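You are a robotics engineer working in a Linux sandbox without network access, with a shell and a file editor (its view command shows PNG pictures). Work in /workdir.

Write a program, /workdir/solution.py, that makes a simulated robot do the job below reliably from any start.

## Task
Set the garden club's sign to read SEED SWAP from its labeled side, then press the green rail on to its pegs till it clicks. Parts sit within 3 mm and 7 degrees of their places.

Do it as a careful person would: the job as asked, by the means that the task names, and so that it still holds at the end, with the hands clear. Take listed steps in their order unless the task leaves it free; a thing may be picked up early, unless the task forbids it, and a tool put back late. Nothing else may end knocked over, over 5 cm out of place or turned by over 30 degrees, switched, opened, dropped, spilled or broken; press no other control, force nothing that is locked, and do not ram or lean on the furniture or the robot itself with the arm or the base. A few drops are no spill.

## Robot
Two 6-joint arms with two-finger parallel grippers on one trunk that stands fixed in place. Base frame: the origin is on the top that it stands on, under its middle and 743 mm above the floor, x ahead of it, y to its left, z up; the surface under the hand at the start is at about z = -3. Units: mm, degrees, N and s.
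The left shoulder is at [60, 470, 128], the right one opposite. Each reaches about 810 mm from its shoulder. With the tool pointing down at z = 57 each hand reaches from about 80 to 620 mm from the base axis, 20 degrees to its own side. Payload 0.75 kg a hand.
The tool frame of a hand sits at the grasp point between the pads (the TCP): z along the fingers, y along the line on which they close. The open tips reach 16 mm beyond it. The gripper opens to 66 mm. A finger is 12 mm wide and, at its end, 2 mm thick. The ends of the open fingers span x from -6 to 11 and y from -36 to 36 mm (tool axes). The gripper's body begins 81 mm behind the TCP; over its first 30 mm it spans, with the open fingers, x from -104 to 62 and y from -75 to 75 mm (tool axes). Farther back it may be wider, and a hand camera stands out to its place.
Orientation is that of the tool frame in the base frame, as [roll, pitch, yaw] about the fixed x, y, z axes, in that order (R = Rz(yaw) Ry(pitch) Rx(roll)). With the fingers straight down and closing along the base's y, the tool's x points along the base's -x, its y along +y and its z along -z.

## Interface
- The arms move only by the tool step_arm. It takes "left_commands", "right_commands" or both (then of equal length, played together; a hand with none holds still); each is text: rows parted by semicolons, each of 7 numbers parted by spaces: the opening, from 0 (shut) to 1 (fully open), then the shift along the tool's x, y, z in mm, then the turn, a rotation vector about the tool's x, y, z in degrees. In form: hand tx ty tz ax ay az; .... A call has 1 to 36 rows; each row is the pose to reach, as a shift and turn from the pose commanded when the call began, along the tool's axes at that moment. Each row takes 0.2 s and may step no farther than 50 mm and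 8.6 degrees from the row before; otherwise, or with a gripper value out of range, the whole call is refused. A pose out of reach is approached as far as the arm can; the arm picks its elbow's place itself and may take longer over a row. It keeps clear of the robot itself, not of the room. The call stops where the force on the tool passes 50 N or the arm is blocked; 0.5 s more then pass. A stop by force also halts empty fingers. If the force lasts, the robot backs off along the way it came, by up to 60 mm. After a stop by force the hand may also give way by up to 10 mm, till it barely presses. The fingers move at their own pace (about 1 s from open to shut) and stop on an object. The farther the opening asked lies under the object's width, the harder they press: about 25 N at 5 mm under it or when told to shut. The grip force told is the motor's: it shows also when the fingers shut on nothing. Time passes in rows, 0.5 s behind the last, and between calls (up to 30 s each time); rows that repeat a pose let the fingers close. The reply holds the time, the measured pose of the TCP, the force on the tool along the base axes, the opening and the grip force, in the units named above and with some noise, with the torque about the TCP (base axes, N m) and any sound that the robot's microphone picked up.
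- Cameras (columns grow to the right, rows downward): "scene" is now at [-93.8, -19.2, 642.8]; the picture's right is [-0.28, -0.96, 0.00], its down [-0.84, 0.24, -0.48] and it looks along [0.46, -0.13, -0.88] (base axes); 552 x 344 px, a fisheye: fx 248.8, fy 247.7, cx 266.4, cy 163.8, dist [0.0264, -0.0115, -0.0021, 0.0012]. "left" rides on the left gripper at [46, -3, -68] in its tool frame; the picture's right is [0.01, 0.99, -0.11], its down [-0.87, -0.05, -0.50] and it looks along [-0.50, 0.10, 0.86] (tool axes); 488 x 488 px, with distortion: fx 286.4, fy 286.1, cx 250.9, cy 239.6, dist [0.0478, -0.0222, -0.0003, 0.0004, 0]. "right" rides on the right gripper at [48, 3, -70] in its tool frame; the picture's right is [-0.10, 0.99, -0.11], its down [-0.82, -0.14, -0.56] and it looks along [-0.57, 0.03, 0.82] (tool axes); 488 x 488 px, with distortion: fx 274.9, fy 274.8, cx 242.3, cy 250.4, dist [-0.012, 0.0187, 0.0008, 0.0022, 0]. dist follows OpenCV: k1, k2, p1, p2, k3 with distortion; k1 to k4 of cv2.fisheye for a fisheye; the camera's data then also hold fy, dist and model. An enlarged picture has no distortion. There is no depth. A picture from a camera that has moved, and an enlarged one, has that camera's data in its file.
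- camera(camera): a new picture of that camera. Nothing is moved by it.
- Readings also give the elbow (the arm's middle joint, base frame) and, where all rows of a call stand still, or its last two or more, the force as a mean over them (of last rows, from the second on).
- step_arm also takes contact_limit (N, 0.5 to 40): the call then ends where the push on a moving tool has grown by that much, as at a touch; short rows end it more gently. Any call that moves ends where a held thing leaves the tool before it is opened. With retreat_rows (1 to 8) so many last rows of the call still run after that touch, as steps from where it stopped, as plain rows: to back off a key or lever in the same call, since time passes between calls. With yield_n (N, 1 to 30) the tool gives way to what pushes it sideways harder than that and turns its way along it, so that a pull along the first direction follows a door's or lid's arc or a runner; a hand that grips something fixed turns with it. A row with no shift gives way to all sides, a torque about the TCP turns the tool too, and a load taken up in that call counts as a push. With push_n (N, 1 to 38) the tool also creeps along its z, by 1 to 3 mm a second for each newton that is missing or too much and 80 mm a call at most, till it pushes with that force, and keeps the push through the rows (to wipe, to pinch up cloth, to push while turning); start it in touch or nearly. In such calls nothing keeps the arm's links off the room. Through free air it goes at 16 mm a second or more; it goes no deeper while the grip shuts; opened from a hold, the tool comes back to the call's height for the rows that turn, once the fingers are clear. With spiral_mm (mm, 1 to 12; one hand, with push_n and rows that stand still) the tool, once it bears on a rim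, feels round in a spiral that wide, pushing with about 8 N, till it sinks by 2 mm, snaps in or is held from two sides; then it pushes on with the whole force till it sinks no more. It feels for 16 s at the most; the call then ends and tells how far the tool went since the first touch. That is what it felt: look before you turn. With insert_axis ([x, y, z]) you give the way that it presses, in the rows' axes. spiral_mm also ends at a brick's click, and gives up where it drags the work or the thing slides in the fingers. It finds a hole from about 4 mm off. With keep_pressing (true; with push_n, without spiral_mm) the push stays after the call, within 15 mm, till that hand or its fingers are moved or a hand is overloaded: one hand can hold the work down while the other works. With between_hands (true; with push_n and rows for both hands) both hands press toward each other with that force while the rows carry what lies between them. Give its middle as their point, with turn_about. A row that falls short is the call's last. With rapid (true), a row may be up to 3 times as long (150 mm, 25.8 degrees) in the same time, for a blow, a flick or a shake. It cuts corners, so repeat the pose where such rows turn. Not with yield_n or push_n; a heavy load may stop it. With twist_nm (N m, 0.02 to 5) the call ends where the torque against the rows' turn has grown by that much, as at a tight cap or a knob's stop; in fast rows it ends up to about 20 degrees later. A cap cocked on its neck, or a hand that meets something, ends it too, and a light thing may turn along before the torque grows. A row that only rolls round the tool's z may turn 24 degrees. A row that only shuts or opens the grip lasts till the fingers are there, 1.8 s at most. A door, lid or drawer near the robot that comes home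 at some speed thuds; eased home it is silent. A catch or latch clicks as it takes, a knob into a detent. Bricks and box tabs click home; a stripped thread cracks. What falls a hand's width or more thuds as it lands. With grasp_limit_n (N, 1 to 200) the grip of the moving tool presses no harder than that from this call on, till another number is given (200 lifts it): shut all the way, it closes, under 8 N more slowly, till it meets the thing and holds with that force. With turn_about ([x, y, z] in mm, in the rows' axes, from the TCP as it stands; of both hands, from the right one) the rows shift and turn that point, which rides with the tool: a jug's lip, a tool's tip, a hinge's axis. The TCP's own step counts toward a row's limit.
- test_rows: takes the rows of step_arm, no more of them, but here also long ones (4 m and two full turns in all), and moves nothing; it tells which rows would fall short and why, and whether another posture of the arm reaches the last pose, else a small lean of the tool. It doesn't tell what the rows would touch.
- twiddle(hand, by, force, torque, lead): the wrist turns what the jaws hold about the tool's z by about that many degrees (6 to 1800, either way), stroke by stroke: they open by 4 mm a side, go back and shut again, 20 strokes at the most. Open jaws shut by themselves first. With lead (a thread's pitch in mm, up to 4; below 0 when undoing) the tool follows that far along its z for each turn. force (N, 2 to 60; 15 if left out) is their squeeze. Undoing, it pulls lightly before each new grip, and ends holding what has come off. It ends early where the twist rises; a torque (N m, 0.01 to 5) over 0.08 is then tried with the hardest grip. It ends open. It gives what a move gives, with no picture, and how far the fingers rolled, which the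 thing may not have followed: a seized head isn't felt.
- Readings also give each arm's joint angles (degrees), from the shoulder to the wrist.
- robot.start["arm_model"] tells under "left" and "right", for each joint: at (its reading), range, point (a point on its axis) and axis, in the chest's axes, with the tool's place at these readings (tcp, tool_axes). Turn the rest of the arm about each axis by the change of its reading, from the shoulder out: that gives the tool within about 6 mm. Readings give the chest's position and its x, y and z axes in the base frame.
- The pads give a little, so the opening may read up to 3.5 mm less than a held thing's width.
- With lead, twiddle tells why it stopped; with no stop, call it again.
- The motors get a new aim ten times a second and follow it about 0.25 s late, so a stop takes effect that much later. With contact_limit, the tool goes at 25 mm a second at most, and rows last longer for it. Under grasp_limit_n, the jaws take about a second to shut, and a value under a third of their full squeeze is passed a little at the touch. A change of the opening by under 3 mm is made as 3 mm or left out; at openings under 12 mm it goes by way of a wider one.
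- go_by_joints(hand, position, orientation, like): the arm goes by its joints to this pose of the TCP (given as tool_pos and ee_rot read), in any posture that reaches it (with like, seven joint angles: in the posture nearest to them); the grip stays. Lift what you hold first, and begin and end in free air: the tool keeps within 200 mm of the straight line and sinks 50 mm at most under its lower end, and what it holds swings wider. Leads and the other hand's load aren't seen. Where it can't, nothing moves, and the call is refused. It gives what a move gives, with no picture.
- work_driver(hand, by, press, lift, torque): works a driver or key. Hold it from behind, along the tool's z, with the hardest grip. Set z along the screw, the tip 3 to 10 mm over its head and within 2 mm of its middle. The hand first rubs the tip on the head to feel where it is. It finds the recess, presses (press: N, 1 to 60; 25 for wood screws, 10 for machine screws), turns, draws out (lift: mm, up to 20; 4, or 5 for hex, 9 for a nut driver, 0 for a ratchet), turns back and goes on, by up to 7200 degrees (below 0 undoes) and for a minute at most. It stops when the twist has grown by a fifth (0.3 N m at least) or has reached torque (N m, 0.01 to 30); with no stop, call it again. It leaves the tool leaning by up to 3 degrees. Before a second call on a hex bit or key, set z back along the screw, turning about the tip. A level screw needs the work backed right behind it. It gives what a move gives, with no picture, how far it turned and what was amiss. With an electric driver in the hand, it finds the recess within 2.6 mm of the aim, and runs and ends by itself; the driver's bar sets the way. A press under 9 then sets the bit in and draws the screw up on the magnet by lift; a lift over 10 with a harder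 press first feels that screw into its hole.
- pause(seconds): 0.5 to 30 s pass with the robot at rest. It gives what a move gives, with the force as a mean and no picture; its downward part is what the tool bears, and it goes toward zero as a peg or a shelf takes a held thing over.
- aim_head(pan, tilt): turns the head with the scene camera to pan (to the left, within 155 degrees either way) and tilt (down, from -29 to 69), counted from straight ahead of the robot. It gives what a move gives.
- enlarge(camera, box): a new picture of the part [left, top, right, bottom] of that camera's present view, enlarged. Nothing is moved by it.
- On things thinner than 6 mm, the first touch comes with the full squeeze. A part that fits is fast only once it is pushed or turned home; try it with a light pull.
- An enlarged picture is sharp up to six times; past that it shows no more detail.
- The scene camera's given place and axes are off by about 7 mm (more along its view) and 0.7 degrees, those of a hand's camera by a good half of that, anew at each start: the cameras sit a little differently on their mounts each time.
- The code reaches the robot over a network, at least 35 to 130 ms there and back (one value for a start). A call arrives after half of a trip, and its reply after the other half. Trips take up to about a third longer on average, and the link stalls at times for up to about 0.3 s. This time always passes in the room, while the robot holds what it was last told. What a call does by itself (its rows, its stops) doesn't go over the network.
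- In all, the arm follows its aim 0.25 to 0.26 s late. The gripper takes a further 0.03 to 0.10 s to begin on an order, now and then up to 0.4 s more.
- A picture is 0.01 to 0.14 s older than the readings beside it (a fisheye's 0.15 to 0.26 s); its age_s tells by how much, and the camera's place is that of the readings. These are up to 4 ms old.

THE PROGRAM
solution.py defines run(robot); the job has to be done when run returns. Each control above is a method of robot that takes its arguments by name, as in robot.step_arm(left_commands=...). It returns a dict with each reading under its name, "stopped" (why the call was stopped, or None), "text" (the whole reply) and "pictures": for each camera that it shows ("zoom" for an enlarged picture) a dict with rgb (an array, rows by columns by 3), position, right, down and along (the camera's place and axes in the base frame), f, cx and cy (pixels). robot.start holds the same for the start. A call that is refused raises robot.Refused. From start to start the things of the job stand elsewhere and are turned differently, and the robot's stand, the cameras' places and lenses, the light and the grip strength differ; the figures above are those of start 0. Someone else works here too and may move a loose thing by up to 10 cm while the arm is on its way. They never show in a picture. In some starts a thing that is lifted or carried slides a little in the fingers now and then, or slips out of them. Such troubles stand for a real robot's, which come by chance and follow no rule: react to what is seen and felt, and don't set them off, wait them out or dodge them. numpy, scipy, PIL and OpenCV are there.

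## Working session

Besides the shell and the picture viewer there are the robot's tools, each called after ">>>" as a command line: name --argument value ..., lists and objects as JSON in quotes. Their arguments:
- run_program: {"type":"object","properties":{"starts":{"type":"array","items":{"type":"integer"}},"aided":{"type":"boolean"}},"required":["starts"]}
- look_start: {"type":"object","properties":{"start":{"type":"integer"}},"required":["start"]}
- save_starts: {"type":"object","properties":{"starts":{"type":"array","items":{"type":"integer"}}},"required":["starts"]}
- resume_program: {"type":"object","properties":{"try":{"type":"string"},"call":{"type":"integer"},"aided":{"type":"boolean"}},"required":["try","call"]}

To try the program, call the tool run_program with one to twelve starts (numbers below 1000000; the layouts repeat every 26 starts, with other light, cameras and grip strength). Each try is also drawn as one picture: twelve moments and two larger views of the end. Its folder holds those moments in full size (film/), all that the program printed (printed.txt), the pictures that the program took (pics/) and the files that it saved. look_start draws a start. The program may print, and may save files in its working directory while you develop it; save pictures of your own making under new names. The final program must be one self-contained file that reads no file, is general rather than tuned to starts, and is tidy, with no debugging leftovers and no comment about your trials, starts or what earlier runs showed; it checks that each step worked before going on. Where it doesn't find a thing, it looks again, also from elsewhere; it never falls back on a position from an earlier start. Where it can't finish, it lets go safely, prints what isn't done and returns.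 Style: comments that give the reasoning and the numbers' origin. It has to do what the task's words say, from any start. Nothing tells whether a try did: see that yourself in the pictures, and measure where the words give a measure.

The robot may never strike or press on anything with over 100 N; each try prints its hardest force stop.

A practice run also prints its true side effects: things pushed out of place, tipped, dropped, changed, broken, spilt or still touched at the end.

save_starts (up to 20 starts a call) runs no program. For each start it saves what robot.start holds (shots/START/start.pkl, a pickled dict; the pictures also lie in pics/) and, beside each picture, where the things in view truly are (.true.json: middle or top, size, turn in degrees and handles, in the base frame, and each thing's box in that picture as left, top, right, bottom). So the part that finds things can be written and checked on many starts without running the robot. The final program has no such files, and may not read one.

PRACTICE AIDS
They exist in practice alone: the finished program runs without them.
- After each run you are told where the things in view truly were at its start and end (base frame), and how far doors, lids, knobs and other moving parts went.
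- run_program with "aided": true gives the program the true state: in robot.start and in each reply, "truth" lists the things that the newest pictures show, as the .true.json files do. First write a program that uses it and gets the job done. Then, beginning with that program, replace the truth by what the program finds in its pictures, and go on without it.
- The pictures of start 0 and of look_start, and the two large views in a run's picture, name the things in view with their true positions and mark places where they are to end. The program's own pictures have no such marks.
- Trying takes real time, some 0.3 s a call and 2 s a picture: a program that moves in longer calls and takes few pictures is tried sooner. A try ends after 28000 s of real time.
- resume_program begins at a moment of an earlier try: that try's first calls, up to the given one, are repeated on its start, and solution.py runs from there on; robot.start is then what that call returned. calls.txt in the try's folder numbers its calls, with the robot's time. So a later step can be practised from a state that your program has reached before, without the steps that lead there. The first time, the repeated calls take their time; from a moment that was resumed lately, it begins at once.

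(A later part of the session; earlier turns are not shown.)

```bash
cd /workdir && ls -la . src dev runs && wc -l src/* dev/*.py && cat src/10_geom.py src/20_vision.py
```

```text
.:
total 104
drwxr-xr-x  9 agent agent  4096 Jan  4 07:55 .
drwxr-xr-x 22 root  root   4096 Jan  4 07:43 ..
drwxr-xr-x  2 agent agent  4096 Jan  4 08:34 dev
drwxr-xr-x  2 agent agent  4096 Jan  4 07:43 pics
drwxr-xr-x 17 agent agent  4096 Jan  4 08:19 runs
drwxr-xr-x 18 agent agent  4096 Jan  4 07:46 shots
-rw-r--r--  1 agent agent 67169 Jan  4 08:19 solution.py
drwxr-xr-x  2 agent agent  4096 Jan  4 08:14 src
drwxr-xr-x  3 agent agent  4096 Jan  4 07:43 start0
drwxr-xr-x  2 agent agent  4096 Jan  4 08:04 tmp

dev:
total 104
drwxr-xr-x 2 agent agent 4096 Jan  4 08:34 .
drwxr-xr-x 9 agent agent 4096 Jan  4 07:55 ..
-rw-r--r-- 1 agent agent 2039 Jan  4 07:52 an1.py
-rw-r--r-- 1 agent agent 1173 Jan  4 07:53 an2.py
-rw-r--r-- 1 agent agent 1767 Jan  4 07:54 an3.py
-rw-r--r-- 1 agent agent 2321 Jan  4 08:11 ba.py
-rw-r--r-- 1 agent agent 1826 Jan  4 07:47 explore_lib.py
-rw-r--r-- 1 agent agent 3258 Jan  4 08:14 hooks.py
-rw-r--r-- 1 agent agent 1458 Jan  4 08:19 hooks2.py
-rw-r--r-- 1 agent agent 1261 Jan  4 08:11 jr.py
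-rwxr-xr-x 1 agent agent  271 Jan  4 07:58 mk.sh
-rw-r--r-- 1 agent agent  919 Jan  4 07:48 mont.py
-rw-r--r-- 1 agent agent 1307 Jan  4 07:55 t1.py
-rw-r--r-- 1 agent agent  710 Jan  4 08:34 t10.py
-rw-r--r-- 1 agent agent 1901 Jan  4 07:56 t2.py
-rw-r--r-- 1 agent agent  976 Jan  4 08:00 t3.py
-rw-r--r-- 1 agent agent  892 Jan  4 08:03 t4.py
-rw-r--r-- 1 agent agent  703 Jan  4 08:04 t5.py
-rw-r--r-- 1 agent agent  394 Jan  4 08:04 t6.py
-rw-r--r-- 1 agent agent 1200 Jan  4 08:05 t7.py
-rw-r--r-- 1 agent agent  561 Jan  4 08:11 t8.py
-rw-r--r-- 1 agent agent 1189 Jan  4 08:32 t9.py
-rw-r--r-- 1 agent agent 2906 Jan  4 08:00 vt.py
-rw-r--r-- 1 agent agent 1995 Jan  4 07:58 x1.py
-rw-r--r-- 1 agent agent 1206 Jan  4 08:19 x2.py
-rw-r--r-- 1 agent agent 1095 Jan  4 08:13 x3.py

runs:
total 76
drwxr-xr-x 17 agent agent  4096 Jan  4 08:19 .
drwxr-xr-x  9 agent agent  4096 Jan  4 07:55 ..
drwxr-xr-x  3 agent agent  4096 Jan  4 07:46 002_start1
drwxr-xr-x  4 agent agent  4096 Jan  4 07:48 003_start0
drwxr-xr-x  4 agent agent  4096 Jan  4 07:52 004_start0
drwxr-xr-x  4 agent agent  4096 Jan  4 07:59 005_start0
drwxr-xr-x  4 agent agent  4096 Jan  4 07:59 005_start3
drwxr-xr-x  4 agent agent  4096 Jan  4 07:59 005_start5
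drwxr-xr-x  4 agent agent  4096 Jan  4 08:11 006_start0
drwxr-xr-x  4 agent agent  4096 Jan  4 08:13 007_start0
drwxr-xr-x  4 agent agent  4096 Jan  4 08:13 007_start5
drwxr-xr-x  4 agent agent  4096 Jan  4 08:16 008_start5
drwxr-xr-x  4 agent agent  4096 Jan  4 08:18 009_start5
drwxr-xr-x  4 agent agent 12288 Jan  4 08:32 010_start1
drwxr-xr-x  4 agent agent  4096 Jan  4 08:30 010_start2
drwxr-xr-x  4 agent agent  4096 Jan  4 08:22 010_start4
drwxr-xr-x  4 agent agent  4096 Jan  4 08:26 010_start8

src:
total 88
drwxr-xr-x 2 agent agent  4096 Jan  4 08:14 .
drwxr-xr-x 9 agent agent  4096 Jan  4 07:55 ..
-rw-r--r-- 1 agent agent  2376 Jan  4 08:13 10_geom.py
-rw-r--r-- 1 agent agent 16824 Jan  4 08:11 20_vision.py
-rw-r--r-- 1 agent agent  4786 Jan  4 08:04 25_letters.py
-rw-r--r-- 1 agent agent  6985 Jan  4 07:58 30_world.py
-rw-r--r-- 1 agent agent 13840 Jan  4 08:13 40_arm.py
-rw-r--r-- 1 agent agent  2107 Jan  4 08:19 45_look.py
-rw-r--r-- 1 agent agent  5175 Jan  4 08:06 50_plan.py
-rw-r--r-- 1 agent agent  3813 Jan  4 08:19 60_tiles.py
-rw-r--r-- 1 agent agent  5341 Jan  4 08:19 70_rail.py
   80 src/10_geom.py
  346 src/20_vision.py
   73 src/25_letters.py
  144 src/30_world.py
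  264 src/40_arm.py
   40 src/45_look.py
   88 src/50_plan.py
   90 src/60_tiles.py
  126 src/70_rail.py
   41 dev/an1.py
   21 dev/an2.py
   39 dev/an3.py
   39 dev/ba.py
   37 dev/explore_lib.py
   55 dev/hooks.py
   27 dev/hooks2.py
   20 dev/jr.py
   15 dev/mont.py
   24 dev/t1.py
   14 dev/t10.py
   37 dev/t2.py
   18 dev/t3.py
   20 dev/t4.py
   12 dev/t5.py
    8 dev/t6.py
   20 dev/t7.py
   10 dev/t8.py
   19 dev/t9.py
   47 dev/vt.py
   37 dev/x1.py
   24 dev/x2.py
   20 dev/x3.py
 1855 total
from collections import namedtuple
from functools import lru_cache
from itertools import permutations, product

import cv2
import numpy as np
from scipy.spatial.transform import Rotation

# ---------------------------------------------------------------- the parts
# Sizes in mm, as measured in close pictures. All parts of a set are larger or
# smaller by one common factor, which the program measures (World.scale).
# Each part's frame: origin in the middle of its underside, x along it, z up.
# A tile's letter and the stand's label are on the side that faces -y.
TEXT = "SEEDSWAP"
TILE = (38.0, 8.0, 64.0)
STAND = (420.0, 72.0, 30.0)
HOLDER = (290.0, 56.0, 20.0)
RAIL = (420.0, 22.2, 18.0)
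POST = (17.5, 19.6, 82.2)
STAND_SLOTS = (-159, -117, -75, -33, 33, 75, 117, 159)
HOLDER_SLOTS = (-112, -56, 0, 56, 112)
SLOT = (39.1, 9.0)
FOOT, STAND_FOOT = 0.7, 2.5      # rounded lower edges show this far over the table
STAND_FLOOR, HOLDER_FLOOR = 16.0, 8.0      # height of the slots' bottoms
PEG_X, PEG_TOP, PEG_RADIUS = 197.3, 93.0, 4.0
HOLE_RADIUS = 4.4

TABLE, WOOD, IVORY, GREEN, DARK = range(5)   # what a surface looks like
UP = np.array([0.0, 0.0, 1.0])


# ------------------------------------------------------------------- poses
def pose(shift=(0, 0, 0), turn=(0, 0, 0)):
    """4x4 pose from a shift and a rotation vector in degrees."""
    T = np.eye(4)
    T[:3, :3] = cv2.Rodrigues(np.radians(np.array(turn, float)))[0]
    T[:3, 3] = shift
    return T


def inv(T):
    out = np.eye(4)
    out[:3, :3] = T[:3, :3].T
    out[:3, 3] = -T[:3, :3].T @ T[:3, 3]
    return out


def apply(T, points):
    return np.asarray(points, float) @ T[:3, :3].T + T[:3, 3]


def twist(T):
    """Shift and rotation vector (degrees) of a pose: the inverse of pose()."""
    return np.r_[T[:3, 3], Rotation.from_matrix(T[:3, :3]).as_rotvec(degrees=True)]


def gap(A, B):
    """Shift and turn, along the base axes, that take pose A to pose B."""
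    return np.r_[B[:3, 3] - A[:3, 3], twist(B @ inv(A))[3:]]


def displaced(T, way):
    """A pose shifted and turned along the base axes: the inverse of gap()."""
    out = pose(turn=way[3:]) @ T
    out[:3, 3] = T[:3, 3] + way[:3]
    return out


def raised(T, height):
    return pose(height * UP) @ T


def norm(v):
    return np.linalg.norm(v, axis=-1)


def yaw_of(T):
    return np.degrees(np.arctan2(T[1, 0], T[0, 0]))


# --------------------------------------------------------- the scene's model
class Frame:
    """A pose that rides on a parent frame; it may carry a shape."""

    def __init__(self, local=None, parent=None):
        self.local = np.eye(4) if local is None else local
        self.parent = parent
        self.boxes = []      # (low corner, high corner, material)
        self.edges = np.zeros((0, 8))   # a point each mm: place, tangent, edge number, is a rim
        self.size = 1.0

    @property
    def world(self):
        return self.local if self.parent is None else self.parent.world @ self.local

    def rides_on(self, other):
        return self is other or (self.parent is not None and self.parent.rides_on(other))

    def attach(self, parent):
        """Changes the parent and keeps the pose."""
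        self.local = self.world if parent is None else inv(parent.world) @ self.world
        self.parent = parent

    def point(self, *xyz):
        return apply(self.world, np.array(xyz, float) * self.size)

    def add_edge(self, a, b, rim=False):
        """A rim has something dark on its left, seen from the frame's +z."""
        a, b = np.array(a, float), np.array(b, float)
        length = norm(b - a)
        margin = min(1.5, length / 2)     # corners are rounded and blurred
        steps = np.linspace(margin, length - margin, max(1, int(length - 2 * margin) + 1))
        tangent = (b - a) / length
        rest = np.tile([*tangent, len(self.edges), rim], (len(steps), 1))
        self.edges = np.vstack([self.edges, np.c_[a + steps[:, None] * tangent, rest]])

    def add_box(self, size, material, x=0.0, bottom=0.0):
        low = np.array([x - size[0] / 2, -size[1] / 2, bottom])
        high = np.array([x + size[0] / 2, size[1] / 2, size[2]])
        self.boxes.append((low, high, material))
        for corner in np.ndindex(2, 2, 2):
            for axis in range(3):
                if not corner[axis]:
                    a = np.where(corner, high, low)
                    self.add_edge(a, np.where(np.arange(3) == axis, high, a))

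    def add_opening(self, outline, z):
        """A slot or hole in a top face; its outline runs anticlockwise."""
        for a, b in zip(outline, np.roll(outline, -1, axis=0)):
            self.add_edge([*a, z], [*b, z], rim=True)


class Rack(Frame):
    """The stand or a holder: a wooden bar with a row of slots."""

    def __init__(self, is_stand):
        super().__init__()
        self.is_stand = is_stand
        self.name = "stand" if is_stand else "holder"
        self.dims = STAND if is_stand else HOLDER
        self.slots = STAND_SLOTS if is_stand else HOLDER_SLOTS
        self.floor = STAND_FLOOR if is_stand else HOLDER_FLOOR
        self.tiles = [None] * len(self.slots)
        self.add_box(self.dims, WOOD, bottom=STAND_FOOT if is_stand else FOOT)
        corners = np.array([[-1, -1], [1, -1], [1, 1], [-1, 1]]) * np.array(SLOT) / 2
        for x in self.slots:
            self.add_opening(corners + [x, 0], self.dims[2])
        if is_stand:
            for x in (-PEG_X, PEG_X):
                self.add_box(POST, WOOD, x, bottom=STAND[2])

    def seat(self, slot, turned=False):
        """Pose, in the rack's frame, of a tile that sits in this slot."""
        return pose(np.array([self.slots[slot], 0, self.floor]) * self.size, (0, 0, 180 * turned))

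    def take(self, tile, slot, turned):
        self.tiles[slot] = tile
        tile.parent, tile.local = self, self.seat(slot, turned)
        tile.slot, tile.turned = slot, turned


class Tile(Frame):
    def __init__(self, size):
        super().__init__()
        self.size, self.dims = size, TILE
        self.letter, self.slot, self.turned = None, None, False
        self.home = None      # rack, slot and way round at the start
        self.add_box(TILE, IVORY)


class Rail(Frame):
    def __init__(self):
        super().__init__()
        self.name, self.dims = "rail", RAIL
        self.add_box(RAIL, GREEN, bottom=FOOT)
        angles = np.radians(np.arange(0, 360, 15))
        for x in (-PEG_X, PEG_X):
            self.add_opening(np.c_[np.cos(angles), np.sin(angles)] * HOLE_RADIUS + [x, 0], RAIL[2])


def cast(bodies, origin, rays):
    """What rays meet first: distance, material, and a number for that face."""
    reach = np.full(len(rays), np.inf)
    material = np.full(len(rays), TABLE)
    face = np.zeros(len(rays), int)
    count = 0
    for body in bodies:
        T = inv(body.world)
        start, way = apply(T, origin), rays @ T[:3, :3].T + 1e-12
        for low, high, kind in body.boxes:
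            count += 3
            a, b = (low * body.size - start) / way, (high * body.size - start) / way
            entries = np.minimum(a, b)
            entry = entries.max(1)
            hit = (entry < np.maximum(a, b).min(1)) & (entry > 0) & (entry < reach)
            reach[hit], material[hit], face[hit] = entry[hit], kind, count + entries.argmax(1)[hit]
    return reach, material, face


# ----------------------------------------------------------------- pictures
def camera_pose(picture):
    T = pose(picture["position"])
    axes = np.array([picture["right"], picture["down"], picture["along"]], float).T
    T[:3, :3] = Rotation.from_matrix(axes).as_matrix()
    return T


def tints(rgb):
    """Brightness, warmth and greenness as logarithms, so that differences
    between them depend neither on the light nor on the camera's colour cast.
    The 12 added keeps the grain of dark pixels from counting as colour."""
    r, g, b = np.moveaxis(np.log(rgb + 12.0), -1, 0)
    return (r + g + b) / 3, r - (g + b) / 2, g - (2 * r + b) / 3


def lookup(image, uv):
    """Bilinear values of an image at pixel positions of any shape."""
    flat = np.clip(uv, -1e4, 1e4).reshape(-1, 2).astype(np.float32)
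    rows = np.resize(flat, (len(flat) // 1000 + 1, 1000, 2))     # remap takes 32767 a side at most
    out = cv2.remap(image, rows, None, cv2.INTER_LINEAR, borderMode=cv2.BORDER_REPLICATE)
    return out.reshape(-1, *image.shape[2:])[:len(flat)].reshape(uv.shape[:-1] + image.shape[2:])


class View:
    """A picture without distortion, and the frame of its camera."""

    def __init__(self, picture, frame):
        self.frame = frame
        self.rgb = cv2.GaussianBlur(np.asarray(picture["rgb"], np.float32), (0, 0), 0.7)
        self.f, self.centre = picture["f"], np.array([picture["cx"], picture["cy"]])
        self.clear = np.zeros(self.rgb.shape[:2], np.float32)     # 0 where the robot hides things
        self.clear[3:-3, 3:-3] = 1

    @property
    def eye(self):
        return self.frame.world[:3, 3]

    def project(self, points):
        """Pixel positions and depths of points in the base frame."""
        c = apply(inv(self.frame.world), points)
        return c[..., :2] / np.maximum(c[..., 2:], 1e-3) * self.f + self.centre, c[..., 2]

    def rays(self, uv):
        d = np.c_[(uv - self.centre) / self.f, np.ones(len(uv))] @ self.frame.world[:3, :3].T
        return d / norm(d)[:, None]

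    def on_level(self, uv, z):
        d = self.rays(uv)
        return self.eye + d * ((z - self.eye[2]) / np.minimum(d[:, 2], -1e-3))[:, None]

    def shows(self, uv):
        return lookup(self.clear, uv) > 0.99

    def colours(self, points):
        return lookup(self.rgb, self.project(points)[0])

    def maps(self):
        """How surely each pixel is wood and green, from 0 to 1. The grey top
        is the least coloured large area, so it tells the colour cast."""
        _, warm, green = tints(cv2.GaussianBlur(self.rgb, (0, 0), 1.0))
        seen = self.clear > 0
        seen &= green < np.percentile(green[seen], 50) + 0.25
        grey = seen & (warm < np.percentile(warm[seen], 25) + 0.04)
        warm0 = np.clip(np.median(warm[grey]), -0.15, 0.15)
        green0 = np.clip(np.median(green[grey]), -0.1, 0.1)
        return np.clip((warm - warm0 - 0.1) / 0.12, 0, 1), np.clip((green - green0 - 0.12) / 0.12, 0, 1)


# --------------------------------------------------- fitting model to picture
class Matches:
    """Points on the model's edges that a view should show, and where the
    picture has an edge of the right kind within `reach` pixels of each."""

    def __init__(self, view, bodies, reach):
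        self.view, self.bodies = view, bodies
        self.owner = np.concatenate([np.full(len(b.edges), i) for i, b in enumerate(bodies)])
        self.local = np.vstack([b.edges[:, :3] * b.size for b in bodies])
        tangent = np.vstack([b.edges[:, 3:6] @ b.world[:3, :3].T for b in bodies])
        edge, rim = np.vstack([b.edges[:, 6:] for b in bodies]).T
        points = self.points()
        uv, depth = view.project(points)
        along = view.project(points + tangent)[0] - uv
        # One point every 4 pixels; an edge seen end-on is of no use.
        step = np.minimum(norm(along), 4.0)
        keep = np.diff(np.floor(np.cumsum(step) / 4.0), prepend=0) > 0
        keep &= (depth > 15) & (step > 0.1) & view.shows(uv)
        k = np.flatnonzero(keep)
        rays = points[k] - view.eye
        k = k[cast(bodies, view.eye, rays / norm(rays)[:, None])[0] > norm(rays) - 0.3]
        self.owner, self.local, uv, rim = self.owner[k], self.local[k], uv[k], rim[k] > 0
        self.edge = edge[k]
        along = along[k] / norm(along[k])[:, None]
        self.normal = np.c_[along[:, 1], -along[:, 0]]

        # What lies on either side, right at the edge and 3 pixels off.
        sides = [cast(bodies, view.eye, view.rays(uv + d * self.normal)) for d in (-3, -0.2, 0.2, 3)]
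        before, after = sides[1][1], np.where(rim, DARK, sides[2][1])
        crease = before == after
        plain = (sides[0][1] == sides[1][1]) & (sides[3][1] == sides[2][1])
        alone = (sides[0][2] == sides[1][2]) & (sides[3][2] == sides[2][2])
        usable = np.where(crease, alone & (reach <= 6), plain)
        for d in (-reach, reach):
            usable &= view.shows(uv + d * self.normal)
        self.outline = usable & ~crease
        self.trust = np.where(alone, 1.0, 0.5)     # a sliver of another face blurs the edge
        offset, strength = self._search(uv, along, before, after, reach)
        self.found = usable & (strength > 0)
        self.uv = uv + offset[:, None] * self.normal

    def _search(self, uv, along, before, after, reach):
        d = np.arange(-reach - 4, reach + 5)
        line = uv[:, None] + d[None, :, None] * self.normal[:, None]
        rgb = sum(lookup(self.view.rgb, line + t * along[:, None]) for t in (-1.5, 0, 1.5)) / 3
        slope = norm(rgb[:, 4:-2] - rgb[:, 2:-4]) / 2
        light, warm, green = (t[:, 6:-2] - t[:, 2:-6] for t in tints(rgb))

        def towards(material):
            return ((after == material) * 1.0 - (before == material))[:, None]

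        # The change of tint across the edge, in units of the least change that counts.
        change = np.abs(light) / 0.05
        change = np.where(towards(WOOD) != 0, towards(WOOD) * warm / 0.08, change)
        change = np.where(towards(GREEN) != 0, towards(GREEN) * green / 0.08, change)
        change = np.where(towards(DARK) != 0, -light / 0.12, change)
        left, mid, right = slope[:, :-2], slope[:, 1:-1], slope[:, 2:]
        score = ((mid >= left) & (mid > right) & (mid > 2) & (change > 1)) * np.sqrt(mid) * np.minimum(change, 3)
        score = score * (1 - 0.4 * (d[4:-4] / reach) ** 2)
        best = (np.arange(len(uv)), score.argmax(1))
        between = 0.5 * (left - right)[best] / np.minimum((left - 2 * mid + right)[best], -1e-6)
        return d[4:-4][best[1]] + np.clip(between, -0.5, 0.5), score[best]

    def points(self):
        T = np.array([b.world for b in self.bodies])[self.owner]
        return np.einsum("nij,nj->ni", T[:, :3, :3], self.local) + T[:, :3, 3]

    def misses(self):
        return np.sum((self.uv - self.view.project(self.points())[0]) * self.normal, 1)

    def slopes(self, frames):
        """Pixels across each edge per mm and degree of each frame's own motion."""
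        points, view = self.points(), self.view
        c = apply(inv(view.frame.world), points)
        pull = np.c_[self.normal, -np.sum(self.normal * c[:, :2], 1) / c[:, 2]] * (view.f / c[:, 2:])
        pull = pull @ view.frame.world[:3, :3].T
        blocks = []
        for frame in frames:
            moves = np.array([b.rides_on(frame) * 1.0 - view.frame.rides_on(frame) for b in self.bodies])
            T = frame.world
            g = pull @ T[:3, :3] * moves[self.owner, None]
            blocks += [g, np.radians(np.cross(apply(inv(T), points), g))]
        return np.hstack(blocks)


class Fit:
    """Moves frames till the model's edges lie on those of the pictures.
    `free` gives for each frame how far it may be off, in mm and degrees along
    and about its own axes."""

    def __init__(self, views, bodies, free, reaches=(12, 6, 3, 3)):
        self.frames = list(free)
        self.views, self.bodies = views, bodies
        start = [frame.local for frame in self.frames]
        self.spread = np.concatenate([free[frame] for frame in self.frames]).astype(float)
        x = np.zeros(len(self.spread))       # in units of the spreads
        for reach in reaches:
            self.matches = [Matches(view, bodies, reach) for view in views]
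            for tolerance in (reach / 2, reach / 3, reach / 5, reach / 5):
                self.information, pull = np.eye(len(x)), -x
                for m in self.matches:
                    miss, J = m.misses(), m.slopes(self.frames) * self.spread
                    # Wrong matches lose their weight. Neighbouring points err
                    # alike, so each counts as good to a pixel only.
                    weight = m.found * m.trust / (1 + (miss / (1.5 * tolerance)) ** 2) ** 2 / max(1.0, tolerance) ** 2
                    self.information = self.information + J.T @ (J * weight[:, None])
                    pull = pull + J.T @ (weight * miss)
                x = x + np.linalg.solve(self.information, pull)
                for frame, T, step in zip(self.frames, start, (x * self.spread).reshape(-1, 6)):
                    frame.local = T @ pose(step[:3], step[3:])
        # Short edges are the only ones that tell the place along a row, so
        # no edge counts for more than 5 points, however long it is.
        self.expected, self.met = np.zeros(len(bodies)), np.zeros(len(bodies))
        for m in self.matches:
            _, edge = np.unique(m.edge * len(bodies) + m.owner, return_inverse=True)
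            share = m.outline * np.minimum(1, 5 / np.maximum(1, np.bincount(edge, m.outline)))[edge]
            np.add.at(self.expected, m.owner, share)
            np.add.at(self.met, m.owner, share * (m.found & (np.abs(m.misses()) < 1.5)))

    def support(self, *bodies):
        """Share and number of these bodies' outline points that lie on an edge."""
        k = [self.bodies.index(b) for b in bodies or self.bodies]
        return self.met[k].sum() / max(1.0, self.expected[k].sum()), self.met[k].sum()

    def doubt(self, frame):
        """Standard deviations left in a frame's pose."""
        k = 6 * self.frames.index(frame)
        return (np.sqrt(np.diag(np.linalg.inv(self.information))) * self.spread)[k:k + 6]


def swing_to_match(view, bodies, span):
    """The turn of the camera, within `span` degrees about each axis, with which
    the model's wood and green best cover the picture's. Areas, unlike edges,
    can't be mistaken for their neighbours, so this comes before a Fit."""
    cell = 6
    margin = int(np.tan(np.radians(span)) * view.f * 1.3 / cell) + 1
    size = np.array(view.clear.shape[::-1]) // cell
    clear = cv2.resize(view.clear, size, interpolation=cv2.INTER_AREA) > 0.5
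    seen = [clear * (2 * cv2.resize(m, size, interpolation=cv2.INTER_AREA) - 1) for m in view.maps()]
    seen = cv2.GaussianBlur(np.dstack(seen).astype(np.float32), (0, 0), 0.8)
    seen[[0, -1]], seen[:, [0, -1]] = 0, 0
    grid = np.stack(np.meshgrid(*(np.arange(-margin, n + margin, 1.5) for n in size)), -1).reshape(-1, 2)
    rays = view.rays((grid + 0.5) * cell)
    material = cast(bodies, view.eye, rays)[1]
    chosen = (material == WOOD) | (material == GREEN)
    rays, channel = rays[chosen] @ view.frame.world[:3, :3], (material[chosen] == GREEN) * 1
    best = np.zeros(3)
    if not len(rays):
        return best
    for half, steps in ((span, 9), (span / 4, 5)):
        turns = best + np.array(list(np.ndindex(steps, steps, steps))) * (2 * half / (steps - 1)) - half
        c = rays @ Rotation.from_rotvec(turns, degrees=True).as_matrix()
        uv = (c[..., :2] / np.maximum(c[..., 2:], 0.05) * view.f + view.centre) / cell - 0.5
        score = lookup(seen, uv)[:, np.arange(len(rays)), channel].sum(1)
        best = turns[np.argmax(score - 0.01 * abs(score.max()) * (norm(turns) / span) ** 2)]
    return best
```

```bash
cd /workdir && cat src/40_arm.py src/45_look.py
```

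```text
# ------------------------------------------------------------------ the arms
OPEN = 66.0
JOINTS = [0, 1, 3, 4, 5, 6]      # the third of the seven readings is a dummy
# Outline of an open finger as its own camera sees it, in the tool frame with y
# counted from the pad: rear edge, tip and front edge.
FINGER_EDGES = (((-7.3, 0, -20), (-1.1, 0, 17.4)), ((-1.1, 0, 17.4), (9, 0, 17.3)), ((9.3, 2, 16), (18.1, 12.7, -20)))
# Two hulls, a little too large, round the blade and the root of a finger.
FINGER_HULLS = (((-2.5, -0.5, 18.5), (10, -0.5, 18.5), (10, 3, 18.5), (-15, 0.5, -55), (25, 0.5, -45), (25, 23, -45), (-15, 23, -55)),
                ((31, 4, -47), (31, 45, -47), (-15, 1, -47), (-15, 45, -47), (31, 4, -62), (31, 45, -62), (-15, 1, -66)))
PAD = np.array([4.0, 0.0, 0.0])      # middle of the pads in the tool frame
TIP = PAD + [0, 0, 17]


def pointing_down(yaw, lean=0.0):
    """The tool's turn with the fingers down and its camera on the side that
    `yaw` points to. With a lean the fingers slant away from the camera."""
    return pose(turn=(0, 0, yaw)) @ pose(turn=(180, 0, 0)) @ pose(turn=(0, -lean, 0))


class Arm:
    """One arm. Poses given to it are true ones, in the World's frame."""

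    def __init__(self, robot, name):
        self.robot, self.name = robot, name
        self.side = 1 if name == "left" else -1
        start = robot.start
        model = start["arm_model"][name]
        chest = pose(start["chest position"])
        chest[:3, :3] = np.array(start["chest axes"]).T
        self.model_angles = np.array(model["at"])[JOINTS]
        self.limits = np.array(model["range"])[JOINTS]
        self.pivots = apply(chest, np.array(model["point"])[JOINTS])
        self.axes = np.array(model["axis"])[JOINTS] @ chest[:3, :3].T
        self.axes /= norm(self.axes)[:, None]
        self.model_tool = pose(apply(chest, model["tcp"]))
        self.model_tool[:3, :3] = Rotation.from_matrix(chest[:3, :3] @ np.array(model["tool_axes"]).T).as_matrix()

        self.reply = start
        self.angles = self.model_angles.copy()      # where the motors are
        self.aim = self.angles.copy()               # where they were last sent
        # What the pictures show beyond the readings: true joint angles less the
        # motors', then a shift and turn of the tool along the base axes.
        self.bend, self.offset = np.zeros(6), np.zeros(6)
        self.doubt = np.diag(np.square([2.5] * 6 + [8, 8, 8, 0.5, 0.5, 0.5]))
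        self.angles_seen = self.angles
        # Friction and weight stop each joint short of its aim by these angles,
        # counting up and counting down. They are learnt anew in free moves.
        self.lag = np.array([[0.1, -0.15, -0.05, 0.25, 0.2, 0.17], [0.14, 1.0, 0.9, 0.1, 0.15, 0.17]])
        self.opening = OPEN
        self.lens = start["pictures"][name]
        self.hand = Frame(self.forward(self.angles)[0])
        self.given_mount = inv(self.hand.local) @ camera_pose(self.lens)
        self.eye = Frame(self.given_mount, self.hand)

    @property
    def pose(self):
        return self.hand.local

    @property
    def width(self):
        return self.reply[self.name + "_gripper_width"]

    def forward(self, angles):
        """The tool's pose, and its shift and turn per degree of each joint."""
        T, axes, pivots = np.eye(4), [], []
        for axis, pivot, angle in zip(self.axes, self.pivots, angles - self.model_angles):
            axes.append(T[:3, :3] @ axis)
            pivots.append(apply(T, pivot))
            turn = pose(turn=axis * angle)
            turn[:3, 3] = pivot - turn[:3, :3] @ pivot
            T = T @ turn
        T = T @ self.model_tool
        return T, np.hstack([np.radians(np.cross(axes, T[:3, 3] - pivots)), axes]).T

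    def solve(self, goal, seed=None):
        """Joint angles for a pose, or None if it is out of reach."""
        if seed is None:      # elbow up, the shoulder and the last joint turned roughly right
            def bearing(T):
                return np.degrees(np.arctan2(*(T[:3, 3] - self.pivots[0])[1::-1]))
            swing = bearing(goal) - bearing(self.model_tool)
            roll = self.model_angles[5] + self.side * (yaw_of(goal) - yaw_of(self.model_tool) - swing)
            angles = self.solve(goal, np.array([self.model_angles[0] - self.side * swing, 10, 85, 0, 85, roll]))
            return None if angles is None else (angles + 180) % 360 - 180
        angles = seed.astype(float)
        for _ in range(30):
            T, J = self.forward(angles)
            error = gap(T, goal)
            if np.abs(error).max() < 0.005:
                return angles
            step = np.linalg.solve(J.T @ J + 1e-4 * np.eye(6), J.T @ error)
            angles = angles + step / max(1.0, np.abs(step).max() / 20)
        return None

    def reaches(self, goal):
        """Whether a pose leaves every joint room for corrections and keeps
        the wrist and the elbow away from their straight positions."""
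        angles = self.solve(goal)
        if angles is None:
            return False
        room = np.minimum(angles - self.limits[:, 0], self.limits[:, 1] - angles)
        return bool(np.all(room > [5, 5, 33, 100, 6, 9]) and angles[4] > 20)

    def true_pose(self, angles):
        return displaced(self.forward(angles + self.bend)[0], self.offset)

    def motor_angles(self, goal, near=None):
        angles = self.solve(displaced(goal, -self.offset), None if near is None else near + self.bend)
        if angles is None:
            raise Trouble(f"a place is out of the {self.name} arm's reach")
        return np.clip(angles - self.bend, self.limits[:, 0] + 1, self.limits[:, 1] - 1)

    def seen_at(self, seen):
        """Takes over a pose found in a picture. A Kalman filter shares the
        difference out between bend and offset, which drift as the arm travels."""
        drift = np.square([0.2] * 6 + [2, 2, 2, 0.3, 0.3, 0.3])
        self.doubt = self.doubt + np.diag(drift) * (0.2 + norm(self.angles - self.angles_seen) / 50)
        self.angles_seen = self.angles
        J = np.c_[self.forward(self.angles + self.bend)[1], np.eye(6)]
        gain = self.doubt @ J.T @ np.linalg.inv(J @ self.doubt @ J.T)
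        self.doubt = self.doubt - gain @ J @ self.doubt
        self.bend = self.bend + gain[:6] @ gap(self.true_pose(self.angles), seen)
        self.offset = gap(self.forward(self.angles + self.bend)[0], seen)
        self.hand.local = seen

    def read(self, reply):
        self.reply = reply
        return np.array(reply[self.name + "_joint angles"])[JOINTS]

    def rows(self, aims):
        """The rows of step_arm for a list of joint aims."""
        origin = inv(self.forward(self.aim)[0])
        rows = [[self.opening / OPEN, *twist(origin @ self.forward(aim)[0])] for aim in aims]
        return "; ".join(" ".join(f"{v:.3f}" for v in row) for row in rows)

    def follow(self, aims, reply, free):
        """Keeps track of the joints. A joint moves only once its aim is farther
        off than its lag; readings come in steps of 0.1 degree, so they correct
        that reckoning only where it differs by more."""
        for aim in aims:
            self.angles = np.clip(self.angles, aim - self.lag[0], aim + self.lag[1])
        self.aim = aims[-1]
        expected, reading = self.angles, self.read(reply)
        self.angles = np.clip(expected, reading - 0.08, reading + 0.08)
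        if free:
            for way, sign in enumerate((1, -1)):
                pulled = sign * (self.aim - expected) > self.lag[way] - 1e-6
                self.lag[way] = np.where(pulled, np.clip(sign * (self.aim - self.angles), -0.5, 2.0), self.lag[way])
        self.hand.local = self.true_pose(self.angles)

    def send(self, aims, free=True):
        for first in range(0, len(aims), 36):
            part = aims[first:first + 36]
            reply = self.robot.step_arm(**{self.name + "_commands": self.rows(part)})
            self.follow(part, reply, free and not reply["stopped"])
            if reply["stopped"]:
                self.aim = self.angles.copy()
                raise Trouble(f"the {self.name} arm was stopped: {reply['stopped']}")

    def leading(self, path):
        """Aims that lead each joint by its lag, so that the joints keep to the path."""
        aims, aim, angles = [], self.aim, self.angles
        for goal in path:
            moves = np.abs(goal - angles) > 0.02
            aim = np.where(moves, goal + np.where(goal > angles, self.lag[0], -self.lag[1]), aim)
            angles = np.where(moves, goal, angles)
            aims.append(aim)
        return aims

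    def run(self, path, free=True):
        aims = self.leading(path)
        self.send(aims + aims[-1:], free)

    def move(self, goal, step=20.0, free=True):
        """Goes the straight way to a pose, `step` mm a row at most."""
        way = gap(self.pose, goal)
        count = int(max(norm(way[:3]) / step, norm(way[3:]) / 6)) + 1
        path = [self.angles]
        for share in np.arange(1, count + 1) / count:
            path.append(self.motor_angles(displaced(self.pose, share * way), path[-1]))
        self.run(path[1:], free)

    def swing(self, goal):
        """Goes to a pose in free air by the joints, so that the wrist turns
        the way round that it can. Such a path bulges upwards, never down."""
        stops = np.array([self.angles] * 2 + [self.motor_angles(goal)] * 2)
        if abs(np.diff(stops[:, 5] - stops[:, 0])[1]) > 45:
            # The gripper's body sweeps 130 mm round the tool. At 68 degrees
            # of the first joint the tool is 230 mm from the head's mast.
            stops[1:3, 0] = np.minimum(stops[1:3, 0], 68)
        path = []
        for a, b in zip(stops, stops[1:]):
            poses = [self.true_pose(angles) for angles in np.linspace(a, b, 5)]
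            ways = np.array([gap(A, B) for A, B in zip(poses, poses[1:])])
            count = int(np.ceil(4 * max(norm(ways[:, :3]).max() / 32, norm(ways[:, 3:]).max() / 6.5) - 1e-3))
            path += list(np.linspace(a, b, count + 1)[1:])
        self.run(path or [self.angles])

    def nudge(self, point, shift, yaw=0.0, step=4.0, free=True):
        """Shifts a point that rides with the tool by some millimetres, to within
        a few tenths. Elbow and shoulder have the most friction, so the elbow
        stays still and the shoulder lifts only if the shift has a z; the tool
        tilts by about 0.3 degrees a millimetre instead."""
        J = self.forward(self.angles + self.bend)[1]
        J[:3] += np.radians(np.cross(J[3:].T, point - self.pose[:3, 3])).T
        joints, ways = ([0, 1, 4, 5], [0, 1, 2, 5]) if shift[2] else ([0, 4, 5], [0, 1, 5])
        change = np.zeros(6)
        change[joints] = np.linalg.solve(J[np.ix_(ways, joints)], np.r_[shift, 0, 0, yaw][ways])
        count = int(norm(shift) / step) + 1
        self.run([self.angles + change * (k + 1) / count for k in range(count)], free)

    def grip(self, opening):
        rows = 2 + int(abs(min(opening, OPEN) - self.width) / 15)     # the fingers take 1 s for their whole way
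        self.opening = opening
        self.send([self.aim] * rows, free=False)

    @property
    def rest(self):
        """In front of its shoulder, where it hides nothing and leaves room for the other arm."""
        return pose([290, 500 * self.side, 260]) @ pointing_down(180)

    def go_to_rest(self):
        """This call takes a pose in the base frame, so afterwards the aim is known exactly."""
        turn = Rotation.from_matrix(self.rest[:3, :3]).as_euler("xyz", degrees=True)
        self.aim = self.solve(self.rest)
        reply = self.robot.go_by_joints(hand=self.name, position=self.rest[:3, 3].tolist(), orientation=turn.tolist(),
                                        like=np.insert(self.aim, 2, 0).tolist())
        self.angles = self.read(reply)
        self.hand.local = self.true_pose(self.angles)

    def picture(self):
        height, width = self.lens["rgb"].shape[:2]
        return self.robot.enlarge(camera=self.name, box=[0, 0, width, height])["pictures"]["zoom"]

    def calibrate(self):
        """Finds where the camera truly sits, from the outline of the open fingers."""
        fingers = Frame(parent=self.hand)
        for side in (-1, 1):
            for edge in FINGER_EDGES:
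                ends = (np.array(edge) + [0, self.width / 2, 0]) * [1, side, 1]
                fingers.add_edge(*ends[::-side], rim=True)
        view, given, results = View(self.picture(), self.eye), self.eye.local, []
        for shift in np.vstack([np.zeros(3), np.diag([4, 4, 7]), -np.diag([4, 4, 7])]):
            self.eye.local = given @ pose(shift)
            fit = Fit([view], [fingers], {self.eye: [4, 4, 6, 0.3, 0.3, 0.3]}, (24, 12, 6, 3))
            results.append((fit.support()[0], self.eye.local))
        share, found = max(results, key=lambda result: result[0])
        self.eye.local = found if share > 0.75 else given
        return share > 0.75

    def view(self, points=None):
        """A picture, enlarged round some points if given, with the fingers masked."""
        picture = self.picture() if points is None else enlarged(
            self.robot, self.name, self.lens, apply(inv(self.eye.world), points), 25)
        # The picture's camera pose is a later and finer reading of the joints than the move's reply.
        self.angles = self.solve(camera_pose(picture) @ inv(self.given_mount), self.angles)
        self.hand.local = self.true_pose(self.angles)
        view = View(picture, self.eye)
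        for side in (-1, 1):
            for hull in FINGER_HULLS:
                uv = view.project(apply(self.pose, (np.array(hull) + [0, self.width / 2, 0]) * [1, side, 1]))[0]
                cv2.fillConvexPoly(view.clear, cv2.convexHull(np.clip(uv, -2e4, 2e4).astype(np.int32)), 0)
        return view


# -------------------------------------------------- looking with a hand camera
class NotThere(Trouble):
    """A thing isn't where it was last seen."""


def look(world, arm, anchor, zoom=None, after_travel=False, loose=None):
    """Finds the hand's true pose against one thing, the anchor, and returns
    the Fit. `zoom` gives points to enlarge in a second picture; `loose` gives
    things, such as a held tile, whose poses are to be found too."""
    loose = loose or {}
    views = [arm.view()] + ([] if zoom is None else [arm.view(np.array(zoom))])
    # The other things help, but are known only to the scene camera's 2 mm; tiles have play in their slots.
    free = {body: sliding(2, 0.5) for body in world.racks + [world.rail] if body is not anchor}
    free.update({tile: [0.3, 0.3, 0, 0.5, 0, 1] for tile in world.tiles})
    free.update({**loose, arm.hand: [8, 8, 8, 3, 3, 3] if after_travel else [3, 3, 3, 0.7, 0.7, 0.7]})
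    known = {body: body.local for body in world.bodies}
    guesses = [arm.pose]
    if after_travel:
        guesses.append(arm.eye.world @ pose(turn=swing_to_match(views[0], world.bodies, 8)) @ inv(arm.eye.local))
    # Along a row one edge is easily taken for the next, so more guesses follow along it.
    best = (-1,)
    for shift, guess in product((0, -7, 7, -14, 14, -21, 21) if after_travel else (0, -4, 4), guesses):
        arm.hand.local = pose(anchor.world[:3, 0] * shift) @ guess
        fit = Fit(views, world.bodies, free, (20, 10, 5, 3, 3) if after_travel else (12, 6, 3, 3))
        share, count = fit.support(*world.family(anchor))
        best = max(best, (share * min(1, count / 5), fit, {f: f.local for f in free}), key=lambda result: result[0])
        for body in known:
            body.local = known[body]
        if best[0] > 0.85:
            break
    share, fit, found = best
    if share < 0.55:
        arm.hand.local = guesses[0]
        raise NotThere(f"the {arm.name} hand's camera doesn't find the {anchor.name} where it was")
    arm.seen_at(found[arm.hand])
    for body in loose:
        body.local = found[body]
    return fit
```

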